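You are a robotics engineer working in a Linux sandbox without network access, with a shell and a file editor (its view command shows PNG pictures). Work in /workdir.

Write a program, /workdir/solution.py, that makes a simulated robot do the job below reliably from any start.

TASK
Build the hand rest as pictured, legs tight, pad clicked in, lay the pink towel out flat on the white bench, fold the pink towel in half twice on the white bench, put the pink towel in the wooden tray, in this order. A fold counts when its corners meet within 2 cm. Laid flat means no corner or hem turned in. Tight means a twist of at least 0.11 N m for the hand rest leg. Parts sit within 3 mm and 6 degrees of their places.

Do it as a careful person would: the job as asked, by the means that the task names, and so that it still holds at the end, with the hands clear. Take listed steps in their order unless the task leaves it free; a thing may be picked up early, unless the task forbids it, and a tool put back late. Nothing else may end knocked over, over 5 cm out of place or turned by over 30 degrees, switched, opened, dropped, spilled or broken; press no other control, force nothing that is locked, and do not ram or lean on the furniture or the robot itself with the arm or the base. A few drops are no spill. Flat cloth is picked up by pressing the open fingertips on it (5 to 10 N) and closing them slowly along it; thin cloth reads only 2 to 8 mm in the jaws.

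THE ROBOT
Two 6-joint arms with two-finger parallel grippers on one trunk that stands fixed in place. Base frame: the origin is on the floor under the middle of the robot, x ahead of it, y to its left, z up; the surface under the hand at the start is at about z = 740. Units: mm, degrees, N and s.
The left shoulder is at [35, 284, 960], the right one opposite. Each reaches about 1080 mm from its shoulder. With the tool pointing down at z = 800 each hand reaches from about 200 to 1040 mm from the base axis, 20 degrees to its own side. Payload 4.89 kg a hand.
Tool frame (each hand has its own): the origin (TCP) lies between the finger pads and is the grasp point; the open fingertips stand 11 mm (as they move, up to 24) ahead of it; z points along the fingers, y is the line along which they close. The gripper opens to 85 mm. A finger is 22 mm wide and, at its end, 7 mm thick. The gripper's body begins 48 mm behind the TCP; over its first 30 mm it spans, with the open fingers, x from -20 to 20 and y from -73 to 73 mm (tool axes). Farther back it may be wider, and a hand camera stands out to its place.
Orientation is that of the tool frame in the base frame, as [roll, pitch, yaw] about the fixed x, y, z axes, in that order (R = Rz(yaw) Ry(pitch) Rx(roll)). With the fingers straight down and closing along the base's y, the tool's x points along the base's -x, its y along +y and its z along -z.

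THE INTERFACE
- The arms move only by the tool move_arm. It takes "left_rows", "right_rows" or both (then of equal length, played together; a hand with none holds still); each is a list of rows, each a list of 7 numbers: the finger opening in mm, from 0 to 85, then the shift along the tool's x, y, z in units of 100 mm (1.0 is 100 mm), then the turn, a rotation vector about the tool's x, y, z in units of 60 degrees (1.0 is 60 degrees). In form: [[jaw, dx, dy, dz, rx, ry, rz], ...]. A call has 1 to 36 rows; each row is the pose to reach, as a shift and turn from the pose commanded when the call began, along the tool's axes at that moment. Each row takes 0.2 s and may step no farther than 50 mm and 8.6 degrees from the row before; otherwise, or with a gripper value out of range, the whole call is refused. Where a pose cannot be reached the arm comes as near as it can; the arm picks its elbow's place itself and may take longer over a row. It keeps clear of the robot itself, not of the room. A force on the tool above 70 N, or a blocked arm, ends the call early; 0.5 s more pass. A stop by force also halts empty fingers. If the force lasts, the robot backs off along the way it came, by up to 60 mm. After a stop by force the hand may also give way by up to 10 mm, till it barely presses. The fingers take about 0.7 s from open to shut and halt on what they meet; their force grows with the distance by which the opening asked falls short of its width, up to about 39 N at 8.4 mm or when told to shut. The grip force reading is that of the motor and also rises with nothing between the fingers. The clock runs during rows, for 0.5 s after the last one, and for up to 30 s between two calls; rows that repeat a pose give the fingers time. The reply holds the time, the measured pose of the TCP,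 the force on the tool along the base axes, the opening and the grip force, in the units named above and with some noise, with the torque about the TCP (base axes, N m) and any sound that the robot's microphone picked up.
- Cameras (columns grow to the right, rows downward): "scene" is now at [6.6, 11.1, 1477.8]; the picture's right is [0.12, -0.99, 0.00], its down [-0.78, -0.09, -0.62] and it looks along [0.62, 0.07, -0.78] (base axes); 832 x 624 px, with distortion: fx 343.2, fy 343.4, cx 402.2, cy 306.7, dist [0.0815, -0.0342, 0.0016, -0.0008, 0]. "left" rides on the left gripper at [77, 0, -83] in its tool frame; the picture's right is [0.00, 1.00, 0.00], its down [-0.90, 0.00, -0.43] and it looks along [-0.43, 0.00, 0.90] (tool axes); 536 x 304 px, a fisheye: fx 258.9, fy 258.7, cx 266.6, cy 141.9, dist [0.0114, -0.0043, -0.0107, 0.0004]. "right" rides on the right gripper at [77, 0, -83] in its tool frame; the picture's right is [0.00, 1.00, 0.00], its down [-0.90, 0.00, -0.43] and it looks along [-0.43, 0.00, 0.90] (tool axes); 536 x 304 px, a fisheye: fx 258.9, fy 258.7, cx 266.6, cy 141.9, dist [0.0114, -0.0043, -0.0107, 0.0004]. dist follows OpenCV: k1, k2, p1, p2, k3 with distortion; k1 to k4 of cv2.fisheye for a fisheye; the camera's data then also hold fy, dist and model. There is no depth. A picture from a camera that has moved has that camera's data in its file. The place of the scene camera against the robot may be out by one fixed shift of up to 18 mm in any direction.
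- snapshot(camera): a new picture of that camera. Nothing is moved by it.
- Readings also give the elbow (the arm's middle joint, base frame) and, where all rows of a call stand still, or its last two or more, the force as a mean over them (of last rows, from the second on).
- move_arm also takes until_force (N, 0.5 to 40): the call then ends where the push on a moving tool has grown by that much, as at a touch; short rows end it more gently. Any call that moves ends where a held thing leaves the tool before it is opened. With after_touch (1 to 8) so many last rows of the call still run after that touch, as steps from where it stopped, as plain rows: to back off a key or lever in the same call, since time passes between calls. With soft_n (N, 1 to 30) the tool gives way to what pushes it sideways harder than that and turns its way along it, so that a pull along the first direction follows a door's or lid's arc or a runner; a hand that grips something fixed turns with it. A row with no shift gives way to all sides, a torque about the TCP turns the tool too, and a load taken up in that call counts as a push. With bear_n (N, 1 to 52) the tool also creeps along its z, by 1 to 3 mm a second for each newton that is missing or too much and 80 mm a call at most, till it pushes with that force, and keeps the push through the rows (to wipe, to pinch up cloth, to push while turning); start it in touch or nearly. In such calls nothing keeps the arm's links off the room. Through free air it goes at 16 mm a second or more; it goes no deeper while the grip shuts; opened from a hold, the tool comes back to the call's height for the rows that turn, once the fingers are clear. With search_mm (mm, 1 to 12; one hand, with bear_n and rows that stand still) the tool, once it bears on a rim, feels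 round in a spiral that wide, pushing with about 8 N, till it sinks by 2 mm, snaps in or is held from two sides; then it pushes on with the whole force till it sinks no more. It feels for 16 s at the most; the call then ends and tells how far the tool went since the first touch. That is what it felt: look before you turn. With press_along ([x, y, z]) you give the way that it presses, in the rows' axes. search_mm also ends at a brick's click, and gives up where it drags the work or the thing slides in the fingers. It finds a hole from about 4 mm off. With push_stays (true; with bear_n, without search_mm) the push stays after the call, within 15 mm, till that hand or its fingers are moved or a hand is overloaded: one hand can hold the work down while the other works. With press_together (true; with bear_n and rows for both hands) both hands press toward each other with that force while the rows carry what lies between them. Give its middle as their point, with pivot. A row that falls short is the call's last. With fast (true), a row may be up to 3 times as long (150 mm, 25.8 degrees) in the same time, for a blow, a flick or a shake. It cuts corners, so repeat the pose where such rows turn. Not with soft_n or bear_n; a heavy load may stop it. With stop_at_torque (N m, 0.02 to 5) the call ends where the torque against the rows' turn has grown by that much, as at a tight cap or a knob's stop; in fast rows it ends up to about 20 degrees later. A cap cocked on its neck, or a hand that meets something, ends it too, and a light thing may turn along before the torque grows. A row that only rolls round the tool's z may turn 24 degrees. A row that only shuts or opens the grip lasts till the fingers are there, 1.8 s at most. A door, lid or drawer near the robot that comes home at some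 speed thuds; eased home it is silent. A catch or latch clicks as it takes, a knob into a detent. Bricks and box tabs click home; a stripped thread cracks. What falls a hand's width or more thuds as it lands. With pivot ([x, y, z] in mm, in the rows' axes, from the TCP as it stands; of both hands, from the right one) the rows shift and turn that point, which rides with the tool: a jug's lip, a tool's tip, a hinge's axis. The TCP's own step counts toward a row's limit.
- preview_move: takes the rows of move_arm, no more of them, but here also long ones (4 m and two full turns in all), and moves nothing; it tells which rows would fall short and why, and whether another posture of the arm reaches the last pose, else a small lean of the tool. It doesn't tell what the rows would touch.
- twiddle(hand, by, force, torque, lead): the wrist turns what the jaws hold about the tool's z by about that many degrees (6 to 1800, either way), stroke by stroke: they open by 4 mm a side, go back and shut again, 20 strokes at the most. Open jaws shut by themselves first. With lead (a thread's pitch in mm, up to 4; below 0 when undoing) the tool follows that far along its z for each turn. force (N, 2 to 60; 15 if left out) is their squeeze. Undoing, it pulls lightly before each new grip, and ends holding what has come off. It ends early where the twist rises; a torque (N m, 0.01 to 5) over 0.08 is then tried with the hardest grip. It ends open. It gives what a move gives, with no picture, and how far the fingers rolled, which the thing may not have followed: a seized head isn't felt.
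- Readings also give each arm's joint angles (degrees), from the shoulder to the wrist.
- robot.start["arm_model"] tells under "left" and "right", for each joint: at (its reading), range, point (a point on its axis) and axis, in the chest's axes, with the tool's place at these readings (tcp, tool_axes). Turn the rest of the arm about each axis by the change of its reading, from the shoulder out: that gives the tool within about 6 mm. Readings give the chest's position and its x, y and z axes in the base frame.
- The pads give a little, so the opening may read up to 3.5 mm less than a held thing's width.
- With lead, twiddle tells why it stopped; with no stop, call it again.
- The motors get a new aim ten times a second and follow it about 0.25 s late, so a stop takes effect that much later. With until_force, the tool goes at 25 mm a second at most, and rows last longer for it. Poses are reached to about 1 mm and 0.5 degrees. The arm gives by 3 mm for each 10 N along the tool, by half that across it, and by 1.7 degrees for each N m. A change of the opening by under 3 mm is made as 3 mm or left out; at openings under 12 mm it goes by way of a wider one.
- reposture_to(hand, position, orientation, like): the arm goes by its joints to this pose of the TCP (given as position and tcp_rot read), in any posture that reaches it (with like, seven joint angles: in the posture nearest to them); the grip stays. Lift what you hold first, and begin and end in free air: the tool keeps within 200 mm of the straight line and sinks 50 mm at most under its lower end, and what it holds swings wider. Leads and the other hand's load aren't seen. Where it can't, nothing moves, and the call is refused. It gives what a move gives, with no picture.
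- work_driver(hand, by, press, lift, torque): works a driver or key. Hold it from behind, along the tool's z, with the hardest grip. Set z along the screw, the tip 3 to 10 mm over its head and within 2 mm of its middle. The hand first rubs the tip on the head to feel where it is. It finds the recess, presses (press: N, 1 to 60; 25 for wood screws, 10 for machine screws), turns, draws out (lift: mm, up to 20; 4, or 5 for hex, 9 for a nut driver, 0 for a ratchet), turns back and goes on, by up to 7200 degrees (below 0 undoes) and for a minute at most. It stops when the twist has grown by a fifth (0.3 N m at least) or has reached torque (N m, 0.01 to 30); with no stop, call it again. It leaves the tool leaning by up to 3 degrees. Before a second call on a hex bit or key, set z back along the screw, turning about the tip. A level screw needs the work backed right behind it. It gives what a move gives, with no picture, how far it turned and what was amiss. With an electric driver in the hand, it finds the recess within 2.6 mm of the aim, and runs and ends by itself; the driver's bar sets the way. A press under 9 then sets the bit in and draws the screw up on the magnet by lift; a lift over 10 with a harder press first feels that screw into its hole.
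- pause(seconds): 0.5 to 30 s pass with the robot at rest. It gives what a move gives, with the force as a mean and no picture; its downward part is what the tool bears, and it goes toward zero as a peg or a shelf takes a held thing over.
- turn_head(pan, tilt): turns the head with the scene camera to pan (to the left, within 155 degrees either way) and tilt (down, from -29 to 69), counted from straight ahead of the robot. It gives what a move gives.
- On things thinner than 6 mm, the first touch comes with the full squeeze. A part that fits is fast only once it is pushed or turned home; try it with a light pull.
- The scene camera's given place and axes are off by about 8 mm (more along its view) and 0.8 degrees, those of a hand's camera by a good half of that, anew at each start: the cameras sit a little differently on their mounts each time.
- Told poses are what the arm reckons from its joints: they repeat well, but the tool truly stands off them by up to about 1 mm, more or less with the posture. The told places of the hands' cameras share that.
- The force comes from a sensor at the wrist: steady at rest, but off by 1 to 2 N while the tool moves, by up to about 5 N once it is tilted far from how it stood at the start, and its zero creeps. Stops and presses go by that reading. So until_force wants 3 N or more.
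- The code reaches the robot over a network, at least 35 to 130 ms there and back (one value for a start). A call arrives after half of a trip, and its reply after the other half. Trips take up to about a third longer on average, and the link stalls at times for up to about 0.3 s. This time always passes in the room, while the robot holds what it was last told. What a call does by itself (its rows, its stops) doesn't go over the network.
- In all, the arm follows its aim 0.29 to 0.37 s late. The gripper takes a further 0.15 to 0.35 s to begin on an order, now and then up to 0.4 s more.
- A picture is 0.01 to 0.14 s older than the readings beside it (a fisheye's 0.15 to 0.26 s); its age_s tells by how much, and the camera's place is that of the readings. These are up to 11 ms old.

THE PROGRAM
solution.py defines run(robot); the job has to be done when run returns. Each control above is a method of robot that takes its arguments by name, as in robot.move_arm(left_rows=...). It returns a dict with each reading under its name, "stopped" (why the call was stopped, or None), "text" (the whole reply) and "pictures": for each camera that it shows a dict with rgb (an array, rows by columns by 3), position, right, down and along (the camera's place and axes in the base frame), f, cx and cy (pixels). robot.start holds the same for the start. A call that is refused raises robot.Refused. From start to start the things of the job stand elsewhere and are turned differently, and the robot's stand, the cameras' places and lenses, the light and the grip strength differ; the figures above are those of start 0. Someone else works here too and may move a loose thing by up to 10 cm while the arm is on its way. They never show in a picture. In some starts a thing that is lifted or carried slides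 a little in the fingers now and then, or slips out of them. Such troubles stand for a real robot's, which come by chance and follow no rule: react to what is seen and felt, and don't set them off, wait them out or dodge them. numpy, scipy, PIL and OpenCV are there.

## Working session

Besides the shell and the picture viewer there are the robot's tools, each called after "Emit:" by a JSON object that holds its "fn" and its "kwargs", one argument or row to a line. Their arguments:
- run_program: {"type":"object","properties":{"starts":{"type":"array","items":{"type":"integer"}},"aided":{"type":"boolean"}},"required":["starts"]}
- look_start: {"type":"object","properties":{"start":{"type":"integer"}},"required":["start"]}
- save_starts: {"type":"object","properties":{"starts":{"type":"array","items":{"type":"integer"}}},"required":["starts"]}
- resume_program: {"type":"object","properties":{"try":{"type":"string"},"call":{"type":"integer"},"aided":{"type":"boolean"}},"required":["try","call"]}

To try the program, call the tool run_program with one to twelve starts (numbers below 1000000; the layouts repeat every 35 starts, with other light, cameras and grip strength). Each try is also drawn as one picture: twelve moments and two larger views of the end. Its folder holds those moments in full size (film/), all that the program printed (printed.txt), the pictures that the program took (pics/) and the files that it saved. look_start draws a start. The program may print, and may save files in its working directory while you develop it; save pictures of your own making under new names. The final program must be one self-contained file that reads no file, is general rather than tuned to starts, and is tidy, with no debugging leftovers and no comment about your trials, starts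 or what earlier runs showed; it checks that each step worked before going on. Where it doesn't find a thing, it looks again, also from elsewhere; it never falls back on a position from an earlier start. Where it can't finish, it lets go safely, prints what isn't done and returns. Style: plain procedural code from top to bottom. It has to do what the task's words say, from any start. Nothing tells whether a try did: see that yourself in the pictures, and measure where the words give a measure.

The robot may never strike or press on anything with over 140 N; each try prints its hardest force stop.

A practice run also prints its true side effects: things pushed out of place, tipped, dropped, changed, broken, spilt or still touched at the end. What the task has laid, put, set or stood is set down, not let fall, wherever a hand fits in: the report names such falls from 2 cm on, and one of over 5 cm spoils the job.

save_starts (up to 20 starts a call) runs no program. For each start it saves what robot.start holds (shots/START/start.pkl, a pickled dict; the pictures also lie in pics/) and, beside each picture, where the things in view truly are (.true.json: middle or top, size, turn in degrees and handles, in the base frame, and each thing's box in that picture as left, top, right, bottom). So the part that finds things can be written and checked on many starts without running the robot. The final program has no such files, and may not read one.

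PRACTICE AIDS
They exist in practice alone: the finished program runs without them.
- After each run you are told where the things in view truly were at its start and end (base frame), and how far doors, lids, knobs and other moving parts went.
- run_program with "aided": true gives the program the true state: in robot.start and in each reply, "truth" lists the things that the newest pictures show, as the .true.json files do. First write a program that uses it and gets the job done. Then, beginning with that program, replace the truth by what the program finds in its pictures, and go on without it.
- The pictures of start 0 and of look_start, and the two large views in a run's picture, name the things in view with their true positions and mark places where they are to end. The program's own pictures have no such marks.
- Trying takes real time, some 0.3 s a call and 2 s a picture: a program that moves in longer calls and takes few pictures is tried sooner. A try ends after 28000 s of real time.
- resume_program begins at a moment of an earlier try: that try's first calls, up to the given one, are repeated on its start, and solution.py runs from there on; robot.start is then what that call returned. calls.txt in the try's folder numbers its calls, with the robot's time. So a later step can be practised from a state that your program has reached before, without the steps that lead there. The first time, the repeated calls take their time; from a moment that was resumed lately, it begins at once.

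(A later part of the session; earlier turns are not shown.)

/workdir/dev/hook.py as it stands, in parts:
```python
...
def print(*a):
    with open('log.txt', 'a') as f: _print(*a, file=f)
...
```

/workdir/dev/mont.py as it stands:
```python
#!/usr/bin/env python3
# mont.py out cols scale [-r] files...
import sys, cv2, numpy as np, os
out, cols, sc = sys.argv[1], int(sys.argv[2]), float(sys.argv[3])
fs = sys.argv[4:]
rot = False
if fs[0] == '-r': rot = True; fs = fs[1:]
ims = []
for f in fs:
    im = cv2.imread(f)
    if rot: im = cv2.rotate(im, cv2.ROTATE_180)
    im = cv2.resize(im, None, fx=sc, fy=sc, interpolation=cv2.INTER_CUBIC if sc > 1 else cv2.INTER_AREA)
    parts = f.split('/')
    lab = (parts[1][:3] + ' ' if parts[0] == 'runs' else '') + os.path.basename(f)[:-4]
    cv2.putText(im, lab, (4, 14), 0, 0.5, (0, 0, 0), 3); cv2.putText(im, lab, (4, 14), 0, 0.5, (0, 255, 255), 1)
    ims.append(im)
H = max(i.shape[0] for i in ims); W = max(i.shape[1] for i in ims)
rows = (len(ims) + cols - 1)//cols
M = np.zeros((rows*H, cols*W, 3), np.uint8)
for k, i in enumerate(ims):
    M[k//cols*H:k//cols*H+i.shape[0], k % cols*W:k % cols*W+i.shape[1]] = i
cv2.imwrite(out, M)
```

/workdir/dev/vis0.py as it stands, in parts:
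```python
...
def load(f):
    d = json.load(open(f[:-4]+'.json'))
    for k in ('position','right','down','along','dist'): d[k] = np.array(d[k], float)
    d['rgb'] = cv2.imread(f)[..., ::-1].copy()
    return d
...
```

Emit:
{"fn": "run_program", "kwargs": {
  "starts": [74,80,81,89,96,87,76,103],
  "aided": true
}}

```text
start 74: the program ran to its end; ended at 426 s after 126 calls; force stops 0; side effects: none; picture: runs/014_start74/film.png
truly, at the start (base frame, mm): hand rest deck middle [545.0, -197.0, 754.0], turned 0.0 degrees; hand rest leg middle [412.0, -180.0, 780.0], turned -95.0 degrees; hand rest leg middle [364.0, -75.0, 780.0], turned -13.0 degrees; wrist pad middle [429.0, -339.0, 761.0], turned -4.0 degrees; pink towel middle [432.0, 165.0, 768.0], its own corners [[358.0, 259.0, 743.0], [489.0, 191.0, 743.0], [366.0, 64.0, 743.0], [462.0, 239.0, 784.0]], 18% lying open; white bench top [695.0, 140.0, 740.0], turned 90.0 degrees; wooden tray top [504.0, 504.0, 746.0], turned -108.0 degrees; leaflet middle [902.0, 418.0, 873.0], turned -100.0 degrees; purple work board middle [500.0, -195.0, 747.0], turned -90.0 degrees; hand rest base middle [545.0, -103.0, 756.0], turned 0.0 degrees; wooden tray middle [504.0, 504.0, 754.0], turned -108.0 degrees
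truly, at the end (base frame, mm): hand rest deck middle [545.0, -103.0, 825.0], turned 0.0 degrees; hand rest leg middle [609.0, -103.0, 792.0], turned -90.0 degrees; hand rest leg middle [479.0, -103.0, 792.0], turned -9.0 degrees; wrist pad middle [429.0, -339.0, 761.0], turned -4.0 degrees; pink towel middle [432.0, 165.0, 768.0], its own corners [[358.0, 259.0, 743.0], [489.0, 191.0, 743.0], [366.0, 64.0, 743.0], [462.0, 239.0, 784.0]], 18% lying open; white bench top [695.0, 140.0, 740.0], turned 90.0 degrees; wooden tray top [504.0, 504.0, 746.0], turned -108.0 degrees; purple work board middle [500.0, -195.0, 747.0], turned -90.0 degrees; hand rest base middle [544.0, -103.0, 756.0], turned 0.0 degrees; wooden tray middle [504.0, 504.0, 754.0], turned -108.0 degrees
FAILED the pad is not in sight

start 80: the program ran to its end; ended at 500 s after 148 calls; force stops 0; side effects: none; picture: runs/014_start80/film.png
truly, at the start (base frame, mm): hand rest deck middle [601.0, -295.0, 754.0], turned 178.0 degrees; hand rest leg middle [588.0, -228.0, 780.0], turned -143.0 degrees; hand rest leg middle [413.0, -252.0, 780.0], turned -141.0 degrees; wrist pad middle [554.0, -391.0, 761.0], turned -168.0 degrees; pink towel middle [484.0, 66.0, 765.0], its own corners [[395.0, 139.0, 743.0], [520.0, 75.0, 742.0], [444.0, -62.0, 743.0], [499.0, 188.0, 744.0]], 25% lying open; white bench top [745.0, 90.0, 740.0], turned 90.0 degrees; wooden tray top [531.0, 380.0, 746.0], turned -66.0 degrees; wooden tray middle [531.0, 380.0, 754.0], turned -66.0 degrees; leaflet middle [955.0, 379.0, 873.0], turned -91.0 degrees; purple work board middle [550.0, -245.0, 747.0], turned -90.0 degrees; hand rest base middle [595.0, -153.0, 756.0], turned 0.0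 degrees
truly, at the end (base frame, mm): hand rest deck middle [595.0, -159.0, 825.0], turned -177.0 degrees; hand rest leg middle [660.0, -155.0, 792.0], turned -137.0 degrees; hand rest leg middle [531.0, -162.0, 792.0], turned -139.0 degrees; wrist pad middle [595.0, -159.0, 843.0], turned -177.0 degrees; pink towel middle [484.0, 66.0, 765.0], its own corners [[395.0, 139.0, 743.0], [520.0, 75.0, 742.0], [444.0, -62.0, 743.0], [499.0, 188.0, 744.0]], 25% lying open; white bench top [745.0, 90.0, 740.0], turned 90.0 degrees; wooden tray top [531.0, 380.0, 746.0], turned -66.0 degrees; purple work board middle [550.0, -245.0, 747.0], turned -90.0 degrees; hand rest base middle [595.0, -159.0, 756.0], turned 3.0 degrees; wooden tray middle [531.0, 380.0, 754.0], turned -66.0 degrees
done

start 81: the program ran to its end; ended at 405 s after 119 calls; force stops 0; side effects: none; picture: runs/014_start81/film.png
truly, at the start (base frame, mm): hand rest deck middle [645.0, -197.0, 754.0], turned 0.0 degrees; hand rest leg middle [511.0, -119.0, 780.0], turned -101.0 degrees; hand rest leg middle [489.0, -174.0, 780.0], turned -60.0 degrees; wrist pad middle [675.0, -333.0, 762.0], turned -45.0 degrees; pink towel middle [576.0, 175.0, 765.0], its own corners [[497.0, 268.0, 743.0], [617.0, 181.0, 742.0], [491.0, 104.0, 743.0], [613.0, 286.0, 744.0]], 24% lying open; white bench top [795.0, 140.0, 740.0], turned 90.0 degrees; wooden tray top [610.0, 482.0, 746.0], turned -85.0 degrees; hand rest base middle [645.0, -103.0, 756.0], turned 0.0 degrees; purple work board middle [600.0, -195.0, 747.0], turned -90.0 degrees; wooden tray middle [610.0, 482.0, 754.0], turned -85.0 degrees; leaflet middle [995.0, 473.0, 873.0], turned -103.0 degrees
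truly, at the end (base frame, mm): hand rest deck middle [646.0, -103.0, 825.0], turned -1.0 degrees; hand rest leg middle [710.0, -104.0, 792.0], turned -95.0 degrees; hand rest leg middle [580.0, -103.0, 792.0], turned -57.0 degrees; wrist pad middle [646.0, -103.0, 843.0], turned -1.0 degrees; pink towel middle [576.0, 175.0, 765.0], its own corners [[497.0, 268.0, 743.0], [617.0, 181.0, 742.0], [491.0, 104.0, 743.0], [613.0, 286.0, 744.0]], 24% lying open; white bench top [795.0, 140.0, 740.0], turned 90.0 degrees; wooden tray top [610.0, 482.0, 746.0], turned -85.0 degrees; purple work board middle [600.0, -195.0, 747.0], turned -90.0 degrees; hand rest base middle [645.0, -103.0, 756.0], turned -1.0 degrees; wooden tray middle [610.0, 482.0, 754.0], turned -85.0 degrees
done

start 89: the program ran to its end; ended at 426 s after 124 calls; force stops 0; side effects: none; picture: runs/014_start89/film.png
truly, at the start (base frame, mm): hand rest deck middle [364.0, -250.0, 754.0], turned -2.0 degrees; hand rest leg middle [262.0, -175.0, 780.0], turned -169.0 degrees; hand rest leg middle [321.0, -160.0, 780.0], turned -83.0 degrees; wrist pad middle [445.0, -335.0, 762.0], turned 0.0 degrees; pink towel middle [423.0, 82.0, 766.0], its own corners [[356.0, 181.0, 743.0], [481.0, 95.0, 743.0], [333.0, -25.0, 749.0], [467.0, 195.0, 743.0]], 23% lying open; white bench top [595.0, 90.0, 740.0], turned 90.0 degrees; wooden tray top [399.0, 386.0, 746.0], turned -62.0 degrees; hand rest base middle [445.0, -153.0, 756.0], turned 0.0 degrees; purple work board middle [400.0, -245.0, 747.0], turned -90.0 degrees; leaflet middle [718.0, 432.0, 873.0], turned -99.0 degrees; wooden tray middle [399.0, 386.0, 754.0], turned -62.0 degrees
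truly, at the end (base frame, mm): hand rest deck middle [445.0, -153.0, 825.0], turned 0.0 degrees; hand rest leg middle [380.0, -153.0, 792.0], turned -166.0 degrees; hand rest leg middle [510.0, -153.0, 792.0], turned -81.0 degrees; wrist pad middle [445.0, -153.0, 843.0], turned 0.0 degrees; pink towel middle [423.0, 82.0, 766.0], its own corners [[356.0, 181.0, 743.0], [481.0, 95.0, 743.0], [333.0, -25.0, 749.0], [467.0, 195.0, 743.0]], 23% lying open; white bench top [595.0, 90.0, 740.0], turned 90.0 degrees; wooden tray top [399.0, 386.0, 746.0], turned -62.0 degrees; purple work board middle [400.0, -245.0, 747.0], turned -90.0 degrees; hand rest base middle [445.0, -153.0, 756.0], turned 0.0 degrees; wooden tray middle [399.0, 386.0, 754.0], turned -62.0 degrees
done

start 96: the program ran to its end; ended at 454 s after 129 calls; force stops 0; side effects: none; picture: runs/014_start96/film.png
truly, at the start (base frame, mm): hand rest deck middle [495.0, -247.0, 754.0], turned 0.0 degrees; hand rest leg middle [295.0, -221.0, 780.0], turned 85.0 degrees; hand rest leg middle [296.0, -127.0, 780.0], turned 15.0 degrees; wrist pad middle [387.0, -383.0, 762.0], turned -144.0 degrees; pink towel middle [434.0, 118.0, 764.0], its own corners [[357.0, 209.0, 743.0], [473.0, 125.0, 742.0], [371.0, 25.0, 743.0], [476.0, 221.0, 745.0]], 21% lying open; white bench top [645.0, 90.0, 740.0], turned 90.0 degrees; wooden tray top [419.0, 452.0, 746.0], turned -94.0 degrees; purple work board middle [450.0, -245.0, 747.0], turned -90.0 degrees; hand rest base middle [495.0, -153.0, 756.0], turned 0.0 degrees; leaflet middle [820.0, 435.0, 873.0], turned -98.0 degrees; wooden tray middle [419.0, 452.0, 754.0], turned -94.0 degrees
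truly, at the end (base frame, mm): hand rest deck middle [495.0, -152.0, 825.0], turned 0.0 degrees; hand rest leg middle [560.0, -151.0, 792.0], turned 89.0 degrees; hand rest leg middle [430.0, -152.0, 792.0], turned 18.0 degrees; wrist pad middle [495.0, -152.0, 843.0], turned 180.0 degrees; pink towel middle [434.0, 118.0, 764.0], its own corners [[357.0, 209.0, 743.0], [473.0, 125.0, 742.0], [371.0, 25.0, 743.0], [476.0, 221.0, 745.0]], 21% lying open; white bench top [645.0, 90.0, 740.0], turned 90.0 degrees; wooden tray top [419.0, 452.0, 746.0], turned -94.0 degrees; purple work board middle [450.0, -245.0, 747.0], turned -90.0 degrees; hand rest base middle [495.0, -152.0, 756.0], turned 1.0 degrees; wooden tray middle [419.0, 452.0, 754.0], turned -94.0 degrees
done

start 87: the program ran to its end; ended at 503 s after 163 calls; force stops 0; side effects: none; picture: runs/014_start87/film.png
truly, at the start (base frame, mm): hand rest deck middle [495.0, -147.0, 754.0], turned 0.0 degrees; hand rest leg middle [308.0, -49.0, 780.0], turned -2.0 degrees; hand rest leg middle [369.0, -24.0, 780.0], turned 76.0 degrees; wrist pad middle [472.0, -241.0, 762.0], turned 177.0 degrees; pink towel middle [450.0, 228.0, 768.0], its own corners [[386.0, 324.0, 743.0], [511.0, 234.0, 743.0], [354.0, 156.0, 761.0], [461.0, 354.0, 749.0]], 21% lying open; white bench top [645.0, 190.0, 740.0], turned 90.0 degrees; wooden tray top [459.0, 530.0, 746.0], turned -113.0 degrees; wooden tray middle [459.0, 530.0, 754.0], turned -113.0 degrees; leaflet middle [800.0, 539.0, 873.0], turned -90.0 degrees; hand rest base middle [495.0, -53.0, 756.0], turned 0.0 degrees; purple work board middle [450.0, -145.0, 747.0], turned -90.0 degrees
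truly, at the end (base frame, mm): hand rest deck middle [490.0, -53.0, 825.0], turned -1.0 degrees; hand rest leg middle [425.0, -52.0, 792.0], turned -10.0 degrees; hand rest leg middle [555.0, -54.0, 792.0], turned 78.0 degrees; wrist pad middle [490.0, -53.0, 843.0], turned 179.0 degrees; pink towel middle [450.0, 228.0, 768.0], its own corners [[386.0, 324.0, 743.0], [511.0, 234.0, 743.0], [354.0, 156.0, 761.0], [461.0, 354.0, 749.0]], 21% lying open; white bench top [645.0, 190.0, 740.0], turned 90.0 degrees; wooden tray top [459.0, 530.0, 746.0], turned -113.0 degrees; purple work board middle [450.0, -145.0, 747.0], turned -90.0 degrees; hand rest base middle [490.0, -53.0, 756.0], turned -1.0 degrees; wooden tray middle [459.0, 530.0, 754.0], turned -113.0 degrees
done

start 76: the program ran to its end; ended at 316 s after 115 calls; force stops 0; side effects: none; picture: runs/014_start76/film.png
truly, at the start (base frame, mm): hand rest deck middle [445.0, -297.0, 754.0], turned 0.0 degrees; hand rest leg middle [232.0, -243.0, 780.0], turned 58.0 degrees; hand rest leg middle [305.0, -206.0, 780.0], turned 95.0 degrees; wrist pad middle [445.0, -385.0, 762.0], turned 0.0 degrees; pink towel middle [386.0, 30.0, 765.0], its own corners [[301.0, 115.0, 743.0], [424.0, 39.0, 742.0], [307.0, -58.0, 745.0], [421.0, 144.0, 745.0]], 24% lying open; white bench top [595.0, 40.0, 740.0], turned 90.0 degrees; wooden tray top [381.0, 307.0, 746.0], turned -79.0 degrees; leaflet middle [805.0, 363.0, 873.0], turned -84.0 degrees; purple work board middle [400.0, -295.0, 747.0], turned -90.0 degrees; hand rest base middle [445.0, -203.0, 756.0], turned 0.0 degrees; wooden tray middle [381.0, 307.0, 754.0], turned -79.0 degrees
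truly, at the end (base frame, mm): hand rest deck middle [445.0, -297.0, 754.0], turned 0.0 degrees; hand rest leg middle [232.0, -243.0, 780.0], turned 58.0 degrees; hand rest leg middle [510.0, -202.0, 792.0], turned 99.0 degrees; wrist pad middle [445.0, -385.0, 762.0], turned 0.0 degrees; pink towel middle [386.0, 30.0, 765.0], its own corners [[301.0, 115.0, 743.0], [424.0, 39.0, 742.0], [307.0, -58.0, 745.0], [421.0, 144.0, 745.0]], 24% lying open; white bench top [595.0, 40.0, 740.0], turned 90.0 degrees; wooden tray top [381.0, 307.0, 746.0], turned -79.0 degrees; purple work board middle [400.0, -295.0, 747.0], turned -90.0 degrees; hand rest base middle [445.0, -203.0, 756.0], turned 0.0 degrees; wooden tray middle [381.0, 307.0, 754.0], turned -79.0 degrees
FAILED a leg does not go on its stud

start 103: the program ran to its end; ended at 462 s after 131 calls; force stops 0; side effects: none; picture: runs/014_start103/film.png
truly, at the start (base frame, mm): hand rest deck middle [595.0, -297.0, 754.0], turned 0.0 degrees; hand rest leg middle [421.0, -182.0, 780.0], turned -60.0 degrees; hand rest leg middle [468.0, -233.0, 780.0], turned 174.0 degrees; wrist pad middle [579.0, -436.0, 762.0], turned 39.0 degrees; pink towel middle [553.0, 22.0, 770.0], its own corners [[468.0, 98.0, 743.0], [607.0, 47.0, 743.0], [479.0, -71.0, 744.0], [522.0, 147.0, 749.0]], 19% lying open; white bench top [745.0, 40.0, 740.0], turned 90.0 degrees; wooden tray top [498.0, 409.0, 746.0], turned -89.0 degrees; hand rest base middle [595.0, -203.0, 756.0], turned 0.0 degrees; purple work board middle [550.0, -295.0, 747.0], turned -90.0 degrees; wooden tray middle [498.0, 409.0, 754.0], turned -89.0 degrees
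truly, at the end (base frame, mm): hand rest deck middle [592.0, -205.0, 825.0], turned -2.0 degrees; hand rest leg middle [528.0, -202.0, 792.0], turned -60.0 degrees; hand rest leg middle [658.0, -208.0, 792.0], turned 175.0 degrees; wrist pad middle [592.0, -205.0, 843.0], turned -2.0 degrees; pink towel middle [553.0, 22.0, 770.0], its own corners [[468.0, 98.0, 743.0], [607.0, 47.0, 743.0], [479.0, -71.0, 744.0], [522.0, 147.0, 749.0]], 19% lying open; white bench top [745.0, 40.0, 740.0], turned 90.0 degrees; wooden tray top [498.0, 409.0, 746.0], turned -89.0 degrees; purple work board middle [550.0, -295.0, 747.0], turned -90.0 degrees; hand rest base middle [593.0, -205.0, 756.0], turned -2.0 degrees; wooden tray middle [498.0, 409.0, 754.0], turned -89.0 degrees
done
```

```bash
cd /workdir; L(){ grep -v "snap \|darkness" runs/014_start$1/log.txt | sed 's/<([0-9, ]*)>//g; s/(<pic>[ <pic>]*)//; s/stopped in row [0-9]* (right hand): //; s/the force on the tool changed.*/TOUCH/; s/; the commanded.*//; s/^ *//' | cut -c1-170; }; echo 76; L 76 | sed -n '/^screw_on_leg/,$p' | head -22; echo 74; L 74 | sed -n '/^lay_deck/,$p' | head -12; for s in 80 87 103 96; do echo $s; L $s | grep "touch_down\|search\|seat\|TRUE.*base" | sed 's/^seat.*->/seat/'; done
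```

```text
76
screw_on_leg ((1 -1)) -> 1
match_block (  (210 58)) -> ([445.9,-298.4,0.0] 0.93645155)
match_block (  (190 66)) -> ([451.9,-205.4,0.0] 0.85363173)
fit (  [451.9,-205.4,0.0] yellowness) -> ([445.5,-202.3,0.1] 0.95)
spot_legs () -> ()
spot_legs () -> ([228.9,-244.4])
fit (  [228.9,-244.4,0.0] yellowness) -> ([232.6,-242.4,2.7] 1.00)
#65 t218 {'until_force': 6} r [232.7,-242.7,826.2] F[1.2,-0.5,0.5] w44.0  right hand out of reach, approached as far as the arm can: row 6 (row 6: the arm would meet the 
grasp ([232.6,-242.4,800.0,0.0,0.0,0.0] 24) -> False
seat ([232.6,-242.4,800.0,0.0,0.0,0.0] [380.5,-202.4,815.0,0.0,0.0,0.0] 24) -> False
screw_on_leg ((-1)) -> None
match_block (  (210 58)) -> ([445.9,-298.4,0.0] 0.93855137)
match_block (  (190 66)) -> ([448.9,-205.4,0.0] 0.87788486)
fit (  [448.9,-205.4,0.0] yellowness) -> ([446.0,-202.3,0.1] 0.95)
spot_legs () -> ([228.9,-246.4])
fit (  [228.9,-246.4,0.0] yellowness) -> ([232.4,-242.4,1.5] 1.00)
#81 t250 {'until_force': 6} r [232.6,-242.8,826.2] F[0.7,-0.3,0.3] w44.5  right hand out of reach, approached as far as the arm can: row 6 (row 6: the arm would meet the 
grasp ([232.4,-242.4,800.0,0.0,0.0,0.0] 24) -> False
seat ([232.4,-242.4,800.0,0.0,0.0,0.0] [381.0,-202.4,815.0,0.0,0.0,0.0] 24) -> False
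screw_on_leg ((-1)) -> None
match_block (  (210 58)) -> ([445.9,-298.4,0.0] 0.9234756)
match_block (  (190 66)) -> ([445.9,-205.4,0.0] 0.8773985)
74
lay_deck () -> [545.3,-101.0,0.3]
match_block (  (210 58)) -> ([545.6,-101.6,0.0] 0.8463741)
fit (  [545.6,-101.6,0.0] yellowness) -> ([545.8,-100.9,0.4] 1.00)
match_block (  (197 50)) -> ([170.6,-523.6,-90.0] 0.0)
match_block (  (197 50)) -> ([431.6,-340.6,-3.0] 0.9434028)
fit (  [431.6,-340.6,-3.0,0.0,0.0,0.0] blush (12 6 4 2.50)) -> ([431.2,-336.1,-3.5,2.8,11.1,-1.4] 0.56)
match_block (  (197 50)) -> ([428.6,-340.6,-3.0] 0.97498816)
fit (  [428.6,-340.6,-3.0,0.0,0.0,0.0] blush (12 6 4 2.50)) -> ([430.3,-335.7,-3.4,1.5,11.2,-1.5] 0.49)
Traceback (most recent call last):
File "solution.py", line 619, in run
build_hand_rest()
~~~~~~~~~~~~~~~^^
80
TRUE hand rest base [595.0, -153.0, 756.0] 0.0 0
touch_down ([660.7,-151.6,815.0,0.0,0.0,0.0] 24) -> 5.30
TRUE hand rest base [596.0, -158.0, 756.0] 3.0 0
#44 t105 {'bear_n': 9, 'search_mm': 5} r [660.8,-154.6,814.8] F[0.1,7.2,7.7] w23.7 
seat True
touch_down ([531.9,-161.5,815.0,0.0,0.0,0.0] 24) -> 5.30
#67 t240 {'bear_n': 9, 'search_mm': 5} r [531.1,-162.3,814.5] F[0.0,1.6,0.5] w23.7 it sank and bears again, or is held from two sides
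seat True
touch_down ([596.2,-157.7,839.0,3.2,0.0,0.0] 58) -> 8.20
#90 t376 {'bear_n': 9, 'search_mm': 5} r [596.0,-159.4,840.1] F[1.9,2.0,0.8] w57.9 it sank and bears again, or is held from two sides
seat True
touch_down ([595.5,-158.4,862.0,3.1,0.0,0.0] 50) -> 25.30
seat False
touch_down ([595.6,-158.4,862.0,3.1,0.0,0.0] 50) -> 3.00
TRUE hand rest base [595.0, -159.0, 758.0] 3.0 2
#142 t485 {'bear_n': 9, 'search_mm': 5} r [594.8,-165.2,863.8] F[1.5,4.1,1.7] w50.9 it sank and bears again, or is held from two sides
seat True
87
TRUE hand rest base [495.0, -53.0, 756.0] 0.0 0
touch_down ([559.7,-52.5,815.0,0.0,0.0,0.0] 24) -> -0.10
seat True
touch_down ([430.2,-52.0,815.0,0.0,0.0,0.0] 24) -> 25.10
TRUE hand rest base [490.0, -52.0, 756.0] 0.0 0
touch_down ([307.6,-48.3,800.0,0.0,0.0,0.0] 24) -> 25.90
seat False
touch_down ([425.4,-50.9,815.0,0.0,0.0,0.0] 24) -> 0.30
seat True
seat False
touch_down ([490.1,-52.1,839.0,-0.6,0.0,0.0] 58) -> 7.30
TRUE hand rest base [490.0, -53.0, 757.0] -1.0 1
#131 t434 {'bear_n': 9, 'search_mm': 5} r [489.3,-54.6,839.8] F[0.2,3.4,-2.1] w58.0 it sank and bears again, or is held from two sides
seat True
touch_down ([489.1,-52.8,862.0,-0.8,0.0,0.0] 50) -> 1.00
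seat True
103
TRUE hand rest base [595.0, -203.0, 756.0] 0.0 0
touch_down ([661.0,-202.1,815.0,0.0,0.0,0.0] 24) -> 6.10
#44 t91 {'bear_n': 9, 'search_mm': 5} r [660.7,-202.8,815.2] F[0.7,-1.0,1.1] w23.6 it sank and bears again, or is held from two sides
seat True
touch_down ([531.5,-202.2,815.0,0.0,0.0,0.0] 24) -> 4.80
TRUE hand rest base [592.0, -201.0, 757.0] 0.0 0
#75 t251 {'bear_n': 9, 'search_mm': 5} r [528.5,-201.7,814.8] F[2.7,8.6,7.6] w23.6 
seat True
touch_down ([593.5,-200.2,839.0,0.2,0.0,0.0] 58) -> 8.30
#98 t380 {'bear_n': 9, 'search_mm': 5} r [593.3,-201.8,840.0] F[0.0,-0.3,0.5] w58.0 it sank and bears again, or is held from two sides
seat True
touch_down ([593.3,-200.9,862.0,0.4,0.0,0.0] 50) -> 3.10
TRUE hand rest base [593.0, -205.0, 757.0] -3.0 0
#125 t447 {'bear_n': 9, 'search_mm': 5} r [592.6,-206.1,862.8] F[14.0,-5.7,6.5] w50.3 
seat True
96
TRUE hand rest base [495.0, -153.0, 756.0] 0.0 0
touch_down ([560.5,-151.3,815.0,0.0,0.0,0.0] 24) -> -0.50
seat True
TRUE hand rest base [495.0, -151.0, 756.0] 1.0 0
touch_down ([431.0,-151.6,815.0,0.0,0.0,0.0] 24) -> -0.10
seat True
touch_down ([495.5,-150.0,839.0,1.2,0.0,0.0] 58) -> 7.90
#96 t370 {'bear_n': 9, 'search_mm': 5} r [495.1,-153.3,840.5] F[0.1,4.1,-0.9] w58.0 it sank and bears again, or is held from two sides
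seat True
touch_down ([494.9,-150.5,862.0,1.2,0.0,0.0] 50) -> 5.50
#123 t439 {'bear_n': 9, 'search_mm': 5} r [494.4,-151.3,862.6] F[4.6,-1.8,7.0] w50.1 
seat True
```

```bash
cd /workdir; cat > dev/L <<'E'
#!/bin/bash
grep -v "snap \|darkness" /workdir/runs/$1/log.txt | sed 's/<([0-9, ]*)>//g; s/(<pic>[ <pic>]*)//; s/stopped in row \([0-9]*\) ([a-z]* hand): /row\1 /; s/the force on the tool changed.*/TOUCH/; s/; the commanded.*//; s/^ *//' | cut -c1-${2:-200}
E
chmod +x dev/L; bash dev/L 014_start87 | grep -B3 -A3 "> 25\|grasp.*False" | grep -v "match_block\|^fit"; echo; bash dev/L 014_start80 | grep -B3 -A3 "> 25"; grep -h "would meet" runs/014_start76/log.txt | head -1 | cut -c60-400; for s in 74 80 81 89 96 87 103; do bash dev/L 014_start$s | grep "(197 50)\|blush" | sed 's/(.*->//' | tr '\n' ' '; echo; done;  grep -h "twiddle\|'lead'" runs/014*/log.txt | sed 's/.*w3[0-9.]* //' | cut -c1-120 | sort | uniq -c | head -30; grep -h "'bear_n': \(28\|36\)" runs/014*/log.txt | cut -c1-150
```

```text
TRUE hand rest leg [307.0, -49.0, 855.0] -11.0 1
TRUE hand rest leg [430.0, -53.0, 795.0] -11.0 0
#69 t224 {'until_force': 4} r [429.9,-52.7,840.1] F[-0.5,-0.8,0.0] w23.7 row2 TOUCH
touch_down ([430.2,-52.0,815.0,0.0,0.0,0.0] 24) -> 25.10
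TRUE hand rest leg [429.0, -52.0, 865.0] -11.0 4
TRUE hand rest leg [555.0, -53.0, 792.0] 78.0 0
TRUE hand rest base [490.0, -52.0, 756.0] 0.0 0
TRUE hand rest leg [307.0, -48.0, 781.0] -11.0 3
#72 t228 {'until_force': 4} r [307.9,-47.7,825.9] F[0.4,-0.2,0.3] w23.7 row2 TOUCH
touch_down ([307.6,-48.3,800.0,0.0,0.0,0.0] 24) -> 25.90
TRUE hand rest leg [305.0, -48.0, 780.0] -11.0 0
seat ([307.6,-48.3,800.0,0.0,0.0,0.0] [430.2,-52.0,815.0,0.0,0.0,0.0] 24) -> False
screw_on_leg ((-1)) -> None
--
TRUE hand rest deck [470.0, -153.0, 754.0] 0.0 0
TRUE hand rest deck [445.0, -159.0, 754.0] 0.0 0
#110 t388 {'until_force': 6} r [493.7,-146.5,775.4] F[0.6,0.2,0.7] w78.4 row11 TOUCH
grasp ([494.0,-146.6,768.5,-0.2,0.0,0.0] 58) -> False
seat ([494.0,-146.6,768.5,-0.2,0.0,0.0] [489.7,-51.9,839.0,-0.6,0.0,0.0] 58) -> False
lay_deck () -> None

grasp ([556.5,-389.0,777.8,12.4,-0.2,0.0] 50) -> True
TRUE wrist pad [556.0, -390.0, 761.0] -164.0 6
#114 t425 {} r [556.3,-388.7,873.7] F[0.8,0.0,1.5] w20.0 row5 the held thing left the tool
touch_down ([595.5,-158.4,862.0,3.1,0.0,0.0] 50) -> 25.30
seat ([556.5,-389.0,777.8,12.4,-0.2,0.0] [595.5,-158.4,862.0,3.1,0.0,0.0] 50) -> False
click_pad () -> None
match_block (  (210 58)) -> ([596.4,-160.4,3.0] 0.81774294)
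1.2,-0.5,0.5] w44.0  right hand out of reach, approached as far as the arm can: row 6 (row 6: the arm would meet the robot's body; short by 3.0 mm and 0.0 degrees)
match_block  ([170.6,-523.6,-90.0] 0.0) match_block  ([431.6,-340.6,-3.0] 0.9434028) fit  ([431.2,-336.1,-3.5,2.8,11.1,-1.4] 0.56) match_block  ([428.6,-340.6,-3.0] 0.97498816) fit  ([430.3,-335.7,-3.4,1.5,11.2,-1.5] 0.49) 
match_block  ([221.4,-573.4,-90.0] 0.0) match_block  ([554.4,-393.4,12.0] 0.96144354) fit  ([556.5,-389.0,12.4,0.2,6.4,-1.2] 0.96) match_block  ([221.4,-573.4,-90.0] 0.0) match_block  ([557.4,-390.4,15.0] 0.9669584) fit  ([555.4,-389.0,16.2,-3.0,4.9,-1.0] 0.92) 
match_block  ([270.7,-525.1,-90.0] 0.0) match_block  ([675.7,-336.1,-45.0] 0.956052) fit  ([676.9,-335.6,-44.5,5.6,1.8,0.6] 0.93) 
match_block  ([72.3,-574.3,-90.0] 0.0) match_block  ([447.3,-334.3,0.0] 0.93393666) fit  ([445.0,-334.3,0.1,-0.8,0.6,1.1] 0.95) 
match_block  ([122.5,-574.3,-90.0] 0.0) match_block  ([389.5,-385.3,36.0] 0.90888613) fit  ([387.1,-384.1,36.2,-6.0,1.2,0.9] 0.92) 
match_block  ([120.5,-473.7,-90.0] 0.0) match_block  ([471.5,-239.7,-3.0] 0.9247016) fit  ([472.2,-240.5,-3.2,1.2,0.8,-0.3] 0.96) 
match_block  ([220.5,-623.4,-90.0] 0.0) match_block  ([580.5,-437.4,39.0] 0.92069674) fit  ([578.7,-436.4,38.8,-4.3,5.6,0.1] 0.94) 
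      1  fingers rolled: 1020.0
      7  fingers rolled: 1030.0
      6  fingers rolled: 1040.0
      1 the twist at the wrist rose to the torque asked for fingers rolled: 1045.0
      1 the twist at the wrist rose to the torque asked for fingers rolled: 18.0
      1 the twist at the wrist rose to the torque asked for fingers rolled: 19.0
      3 the twist at the wrist rose to the torque asked for fingers rolled: 28.0
      1 the twist at the wrist rose to the torque asked for fingers rolled: 29.0
      1 the twist at the wrist rose to the torque asked for fingers rolled: 34.0
      2 the twist at the wrist rose to the torque asked for fingers rolled: 38.0
      5 the twist at the wrist rose to the torque asked for fingers rolled: 39.0
      #126 t449 {'bear_n': 28} r [593.9,-205.5,860.3] F[13.3,-5.3,26.4] w50.3  heard: snap
      #143 t487 {'bear_n': 28} r [595.3,-163.0,860.2] F[-1.6,10.7,26.1] w49.9  heard: snap
      #114 t392 {'bear_n': 28} r [648.4,-103.1,861.5] F[-11.6,-2.5,28.3] w50.3  heard: snap
      #158 t490 {'bear_n': 28} r [490.2,-52.5,860.3] F[-2.0,-3.9,26.4] w50.1  heard: snap
      #119 t414 {'bear_n': 28} r [445.3,-151.8,861.2] F[-5.5,-3.0,26.0] w50.0  heard: snap
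      #124 t441 {'bear_n': 28} r [494.9,-151.2,860.3] F[0.1,-2.0,26.0] w50.1  heard: snap
```

```bash
cd /workdir; python3 dev/mont.py w/a.png 3 1 $(ls runs/014_start74/pics/*_right.png | tail -10 | head -6)
```

```text
(no output)
```

View /workdir/w/a.png

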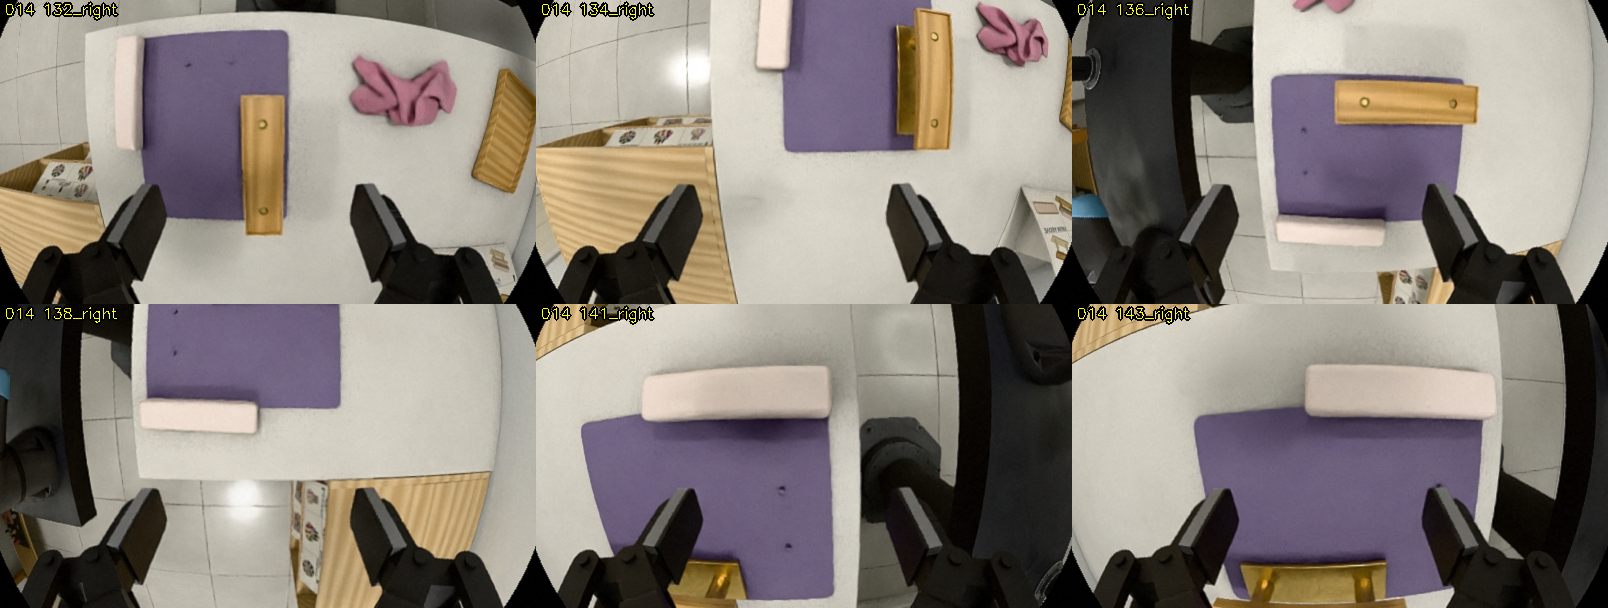

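```bash
cd /workdir; python3 - <<'E'
import json,glob,numpy as np
rows=[]
for i in range(35):
    T={}
    for f in glob.glob(f'shots/{i}/pics/*.true.json'):
        d=json.load(open(f)); d=d if isinstance(d,list) else d.get('things',d)
        for t in d:
            if 'centre' in t: T[t['name']]=t
    if 'leaflet' not in T: print(i,'none'); continue
    B=np.array(T['purple work board']['centre'][:2]); L=T['leaflet']; tr=T['wooden tray']
    w=lambda a: np.array([np.cos(np.radians(a)),np.sin(np.radians(a))])
    n=w(L['yaw']+90); a=w(tr['yaw']+90); lc=np.array(L['centre'][:2]); tc=np.array(tr['centre'][:2])
    end=lc+w(L['yaw'])*L['size'][0]/2
    rows.append((int((lc-tc-80*a)@n),i,(tc-B).astype(int).tolist(),(end-B).astype(int).tolist(),int(B[0])))
print(L)
print(sorted(rows)[:8]); print(sorted(rows,key=lambda r:r[3][0])[:8]); print(sorted(rows,key=lambda r:r[3][1])[:5])
E
cat dev/e5.py | head -50; grep -A4 -h "search_mm" runs/014_start103/calls.txt | cut -c1-200 | head -5
```

```text
0 none
1 none
2 none
7 none
11 none
20 none
21 none
32 none
{'name': 'leaflet', 'centre': [814.0, 441.0, 873.0], 'size': [420.0, 193.0, 265.0], 'yaw': -97.0, 'tilt': 0, 'foot_top_z': [740.0, 1005.0], 'box': [291, 164, 544, 386]}
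[(207, 31, [36, 681], [359, 476], 500), (216, 29, [1, 597], [301, 494], 550), (218, 24, [-42, 645], [272, 489], 550), (224, 14, [19, 668], [338, 486], 550), (227, 18, [-32, 682], [268, 490], 550), (240, 22, [37, 662], [346, 491], 500), (243, 19, [-1, 631], [285, 469], 400), (243, 34, [-16, 634], [288, 477], 500)]
[(227, 18, [-32, 682], [268, 490], 550), (218, 24, [-42, 645], [272, 489], 550), (246, 5, [-25, 682], [280, 466], 500), (243, 19, [-1, 631], [285, 469], 400), (243, 34, [-16, 634], [288, 477], 500), (306, 33, [-52, 704], [294, 473], 550), (216, 29, [1, 597], [301, 494], 550), (278, 3, [-11, 607], [334, 465], 500)]
[(316, 23, [-3, 626], [402, 372], 500), (327, 4, [4, 699], [365, 406], 500), (351, 10, [-19, 625], [401, 414], 550), (301, 16, [15, 713], [422, 434], 500), (289, 30, [7, 696], [434, 440], 450)]
def unit(v): v = np.asarray(v, float); return v/np.linalg.norm(v)
def ang(v): return math.degrees(math.atan2(v[1], v[0]))
def wrap(a): return (a+180) % 360-180
def corners(cam='scene'):
    snap(cam); tt('pink towel')
    if not things('pink towel'): snap('scene'); tt('pink towel')
    return np.array(things('pink towel')[0]['own_corners'])
def pinch(spots, w=40, force=6, top=745, pic=False):
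    move({h: [([*g, 880], R, w), ([*g, top+tip(w)+2], None, None, 30)] for h, (g, R) in spots.items()})
    jaws({h: [w]*2+list(np.arange(w-10, 14, -10))+[0] for h in spots}, bear_n=force)
    for h in spots:
        show(h, 'pinch')
        if pic: snap(h)
def look(c, z=1000):
    move({'left': [([*aim('left')[0][:2], max(900, aim('left')[0][2])],), ([c[0]+60, c[1], z], down(0, -15), 85)], 'right': [([*aim('right')[0][:2], max(900, aim('right')[0][2])],), ([450, S['yb']-120, 1000], down(0), 85)]})
    C = corners('left'); snap('scene'); return C
def run(robot):
    begin(robot); k = which(robot)
    V = [3, 4, 5, 6, 8, 13, 19, 20, 24, 15, 25, 11].index(k)
    w1, b1 = [(40, 15), (30, 12), (40, 8)][V % 3]; lean1 = [0, 30][V//3 % 2]
    w2, b2 = [(50, 30), (50, 20), (64, 38)][V % 3]; lean2 = [0, 30][V//6]; frac = [0.5, 0.4][V//3 % 2]
    ridge = [0, 90][V % 2]
    print('variant', (w1, b1, lean1), (w2, b2, lean2, frac), ridge)
    b = things('purple work board')[0]['centre']; tr = [t for t in things('wooden tray') if 'centre' in t][0]
    a = math.radians(tr['yaw']); ty = tr['centre'][1]-100*abs(math.sin(a))-135*abs(math.cos(a))
    xe = b[0]-200; yb = S['yb'] = b[1]+135; x0 = max(xe+25, 290); yc = yb+140+min(55, (ty-yb-280)*0.6)
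    tw = things('pink towel')[0]
    c = np.array(tw['own_corners'][0]); d = unit((np.array(tw['centre'])-c)[:2])
    pinch({'left': (c[:2]+d*18, down(ang(-d)))})
    move({'left': [([*c[:2], 900], None, None, 30), ([x0, yb+130, 1260], down(0, 0), None, 40)]}, hold=3, turn=8.5); show('left', 'hang')
    corners()
    move({'left': [([x0+20, yb+130, 1225],), ([x0+140, yb+130, 1150], None, None, 30), ([x0+500, yb+130, 820], down(0, 25), None, 30)]}); show('left', 'strip')
    go('right', [x0+150, yb+130, 930], down(0, -25))
    C = corners('right')
    d = unit((C[0]-C[2])[:2])
    pinch({'right': (C[2, :2]+d*20, down(ang(d)))})
    move({'left': [([x0+440, yb+150, 1030], None, None, 30), ([x0+425, yb+270, 1030],)], 'right': [([x0+50, yb+150, 1030], down(0, 0), None, 30), ([x0+15, yb+270, 1030],)]})
    go('right', [x0-30, yb+270, 1030], step=5, until_force=3); show('right', 'stretch'); corners()
    pl, pr = aim('left')[0], aim('right')[0]+[12, 0, 0]
    move({h: [(p+[0, -10, -40],), (p+[0, -70, -90], None, None, 25), (p+[0, -235, -245], None, None, 25)] for h, p in zip(HANDS, (pl, pr))})
    jaws({'left': [50]})
    move({'left': [(aim('left')[0]+[0, 0, 120],), ([x0+240, yb+220, 950], down(0, -15), 85)]})
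    C = corners('left'); snap('scene')
    e = unit((C[1]-C[2])[:2]); n = np.array([e[1], -e[0]])
    pinch({'left': (C[1, :2]-e*16+n*15, down(ang(e)))}, pic=True)
    move({'left': [([*aim('left')[0][:2], 920], None, None, 30), ([x0+50, yc+110, 1160], down(70))], 'right': [([*aim('right')[0][:2], 920], None, None, 30), ([x0+50, yc-110, 1160], down(90))]})
    xs = max(x0-60, 235)
    move({'left': [([xs, yc+112, 1160], down(90))], 'right': [([xs, yc-112, 1160],)]})
    move({'left': [([xs, yc+140, 1160],)], 'right': [([xs, yc-140, 1160],)]}, step=3, until_force=3); show('left', 'stretch'); show('right', 'stretch'); corners()
    ys = {'left': aim('left')[0][1]-4, 'right': aim('right')[0][1]+4}
```

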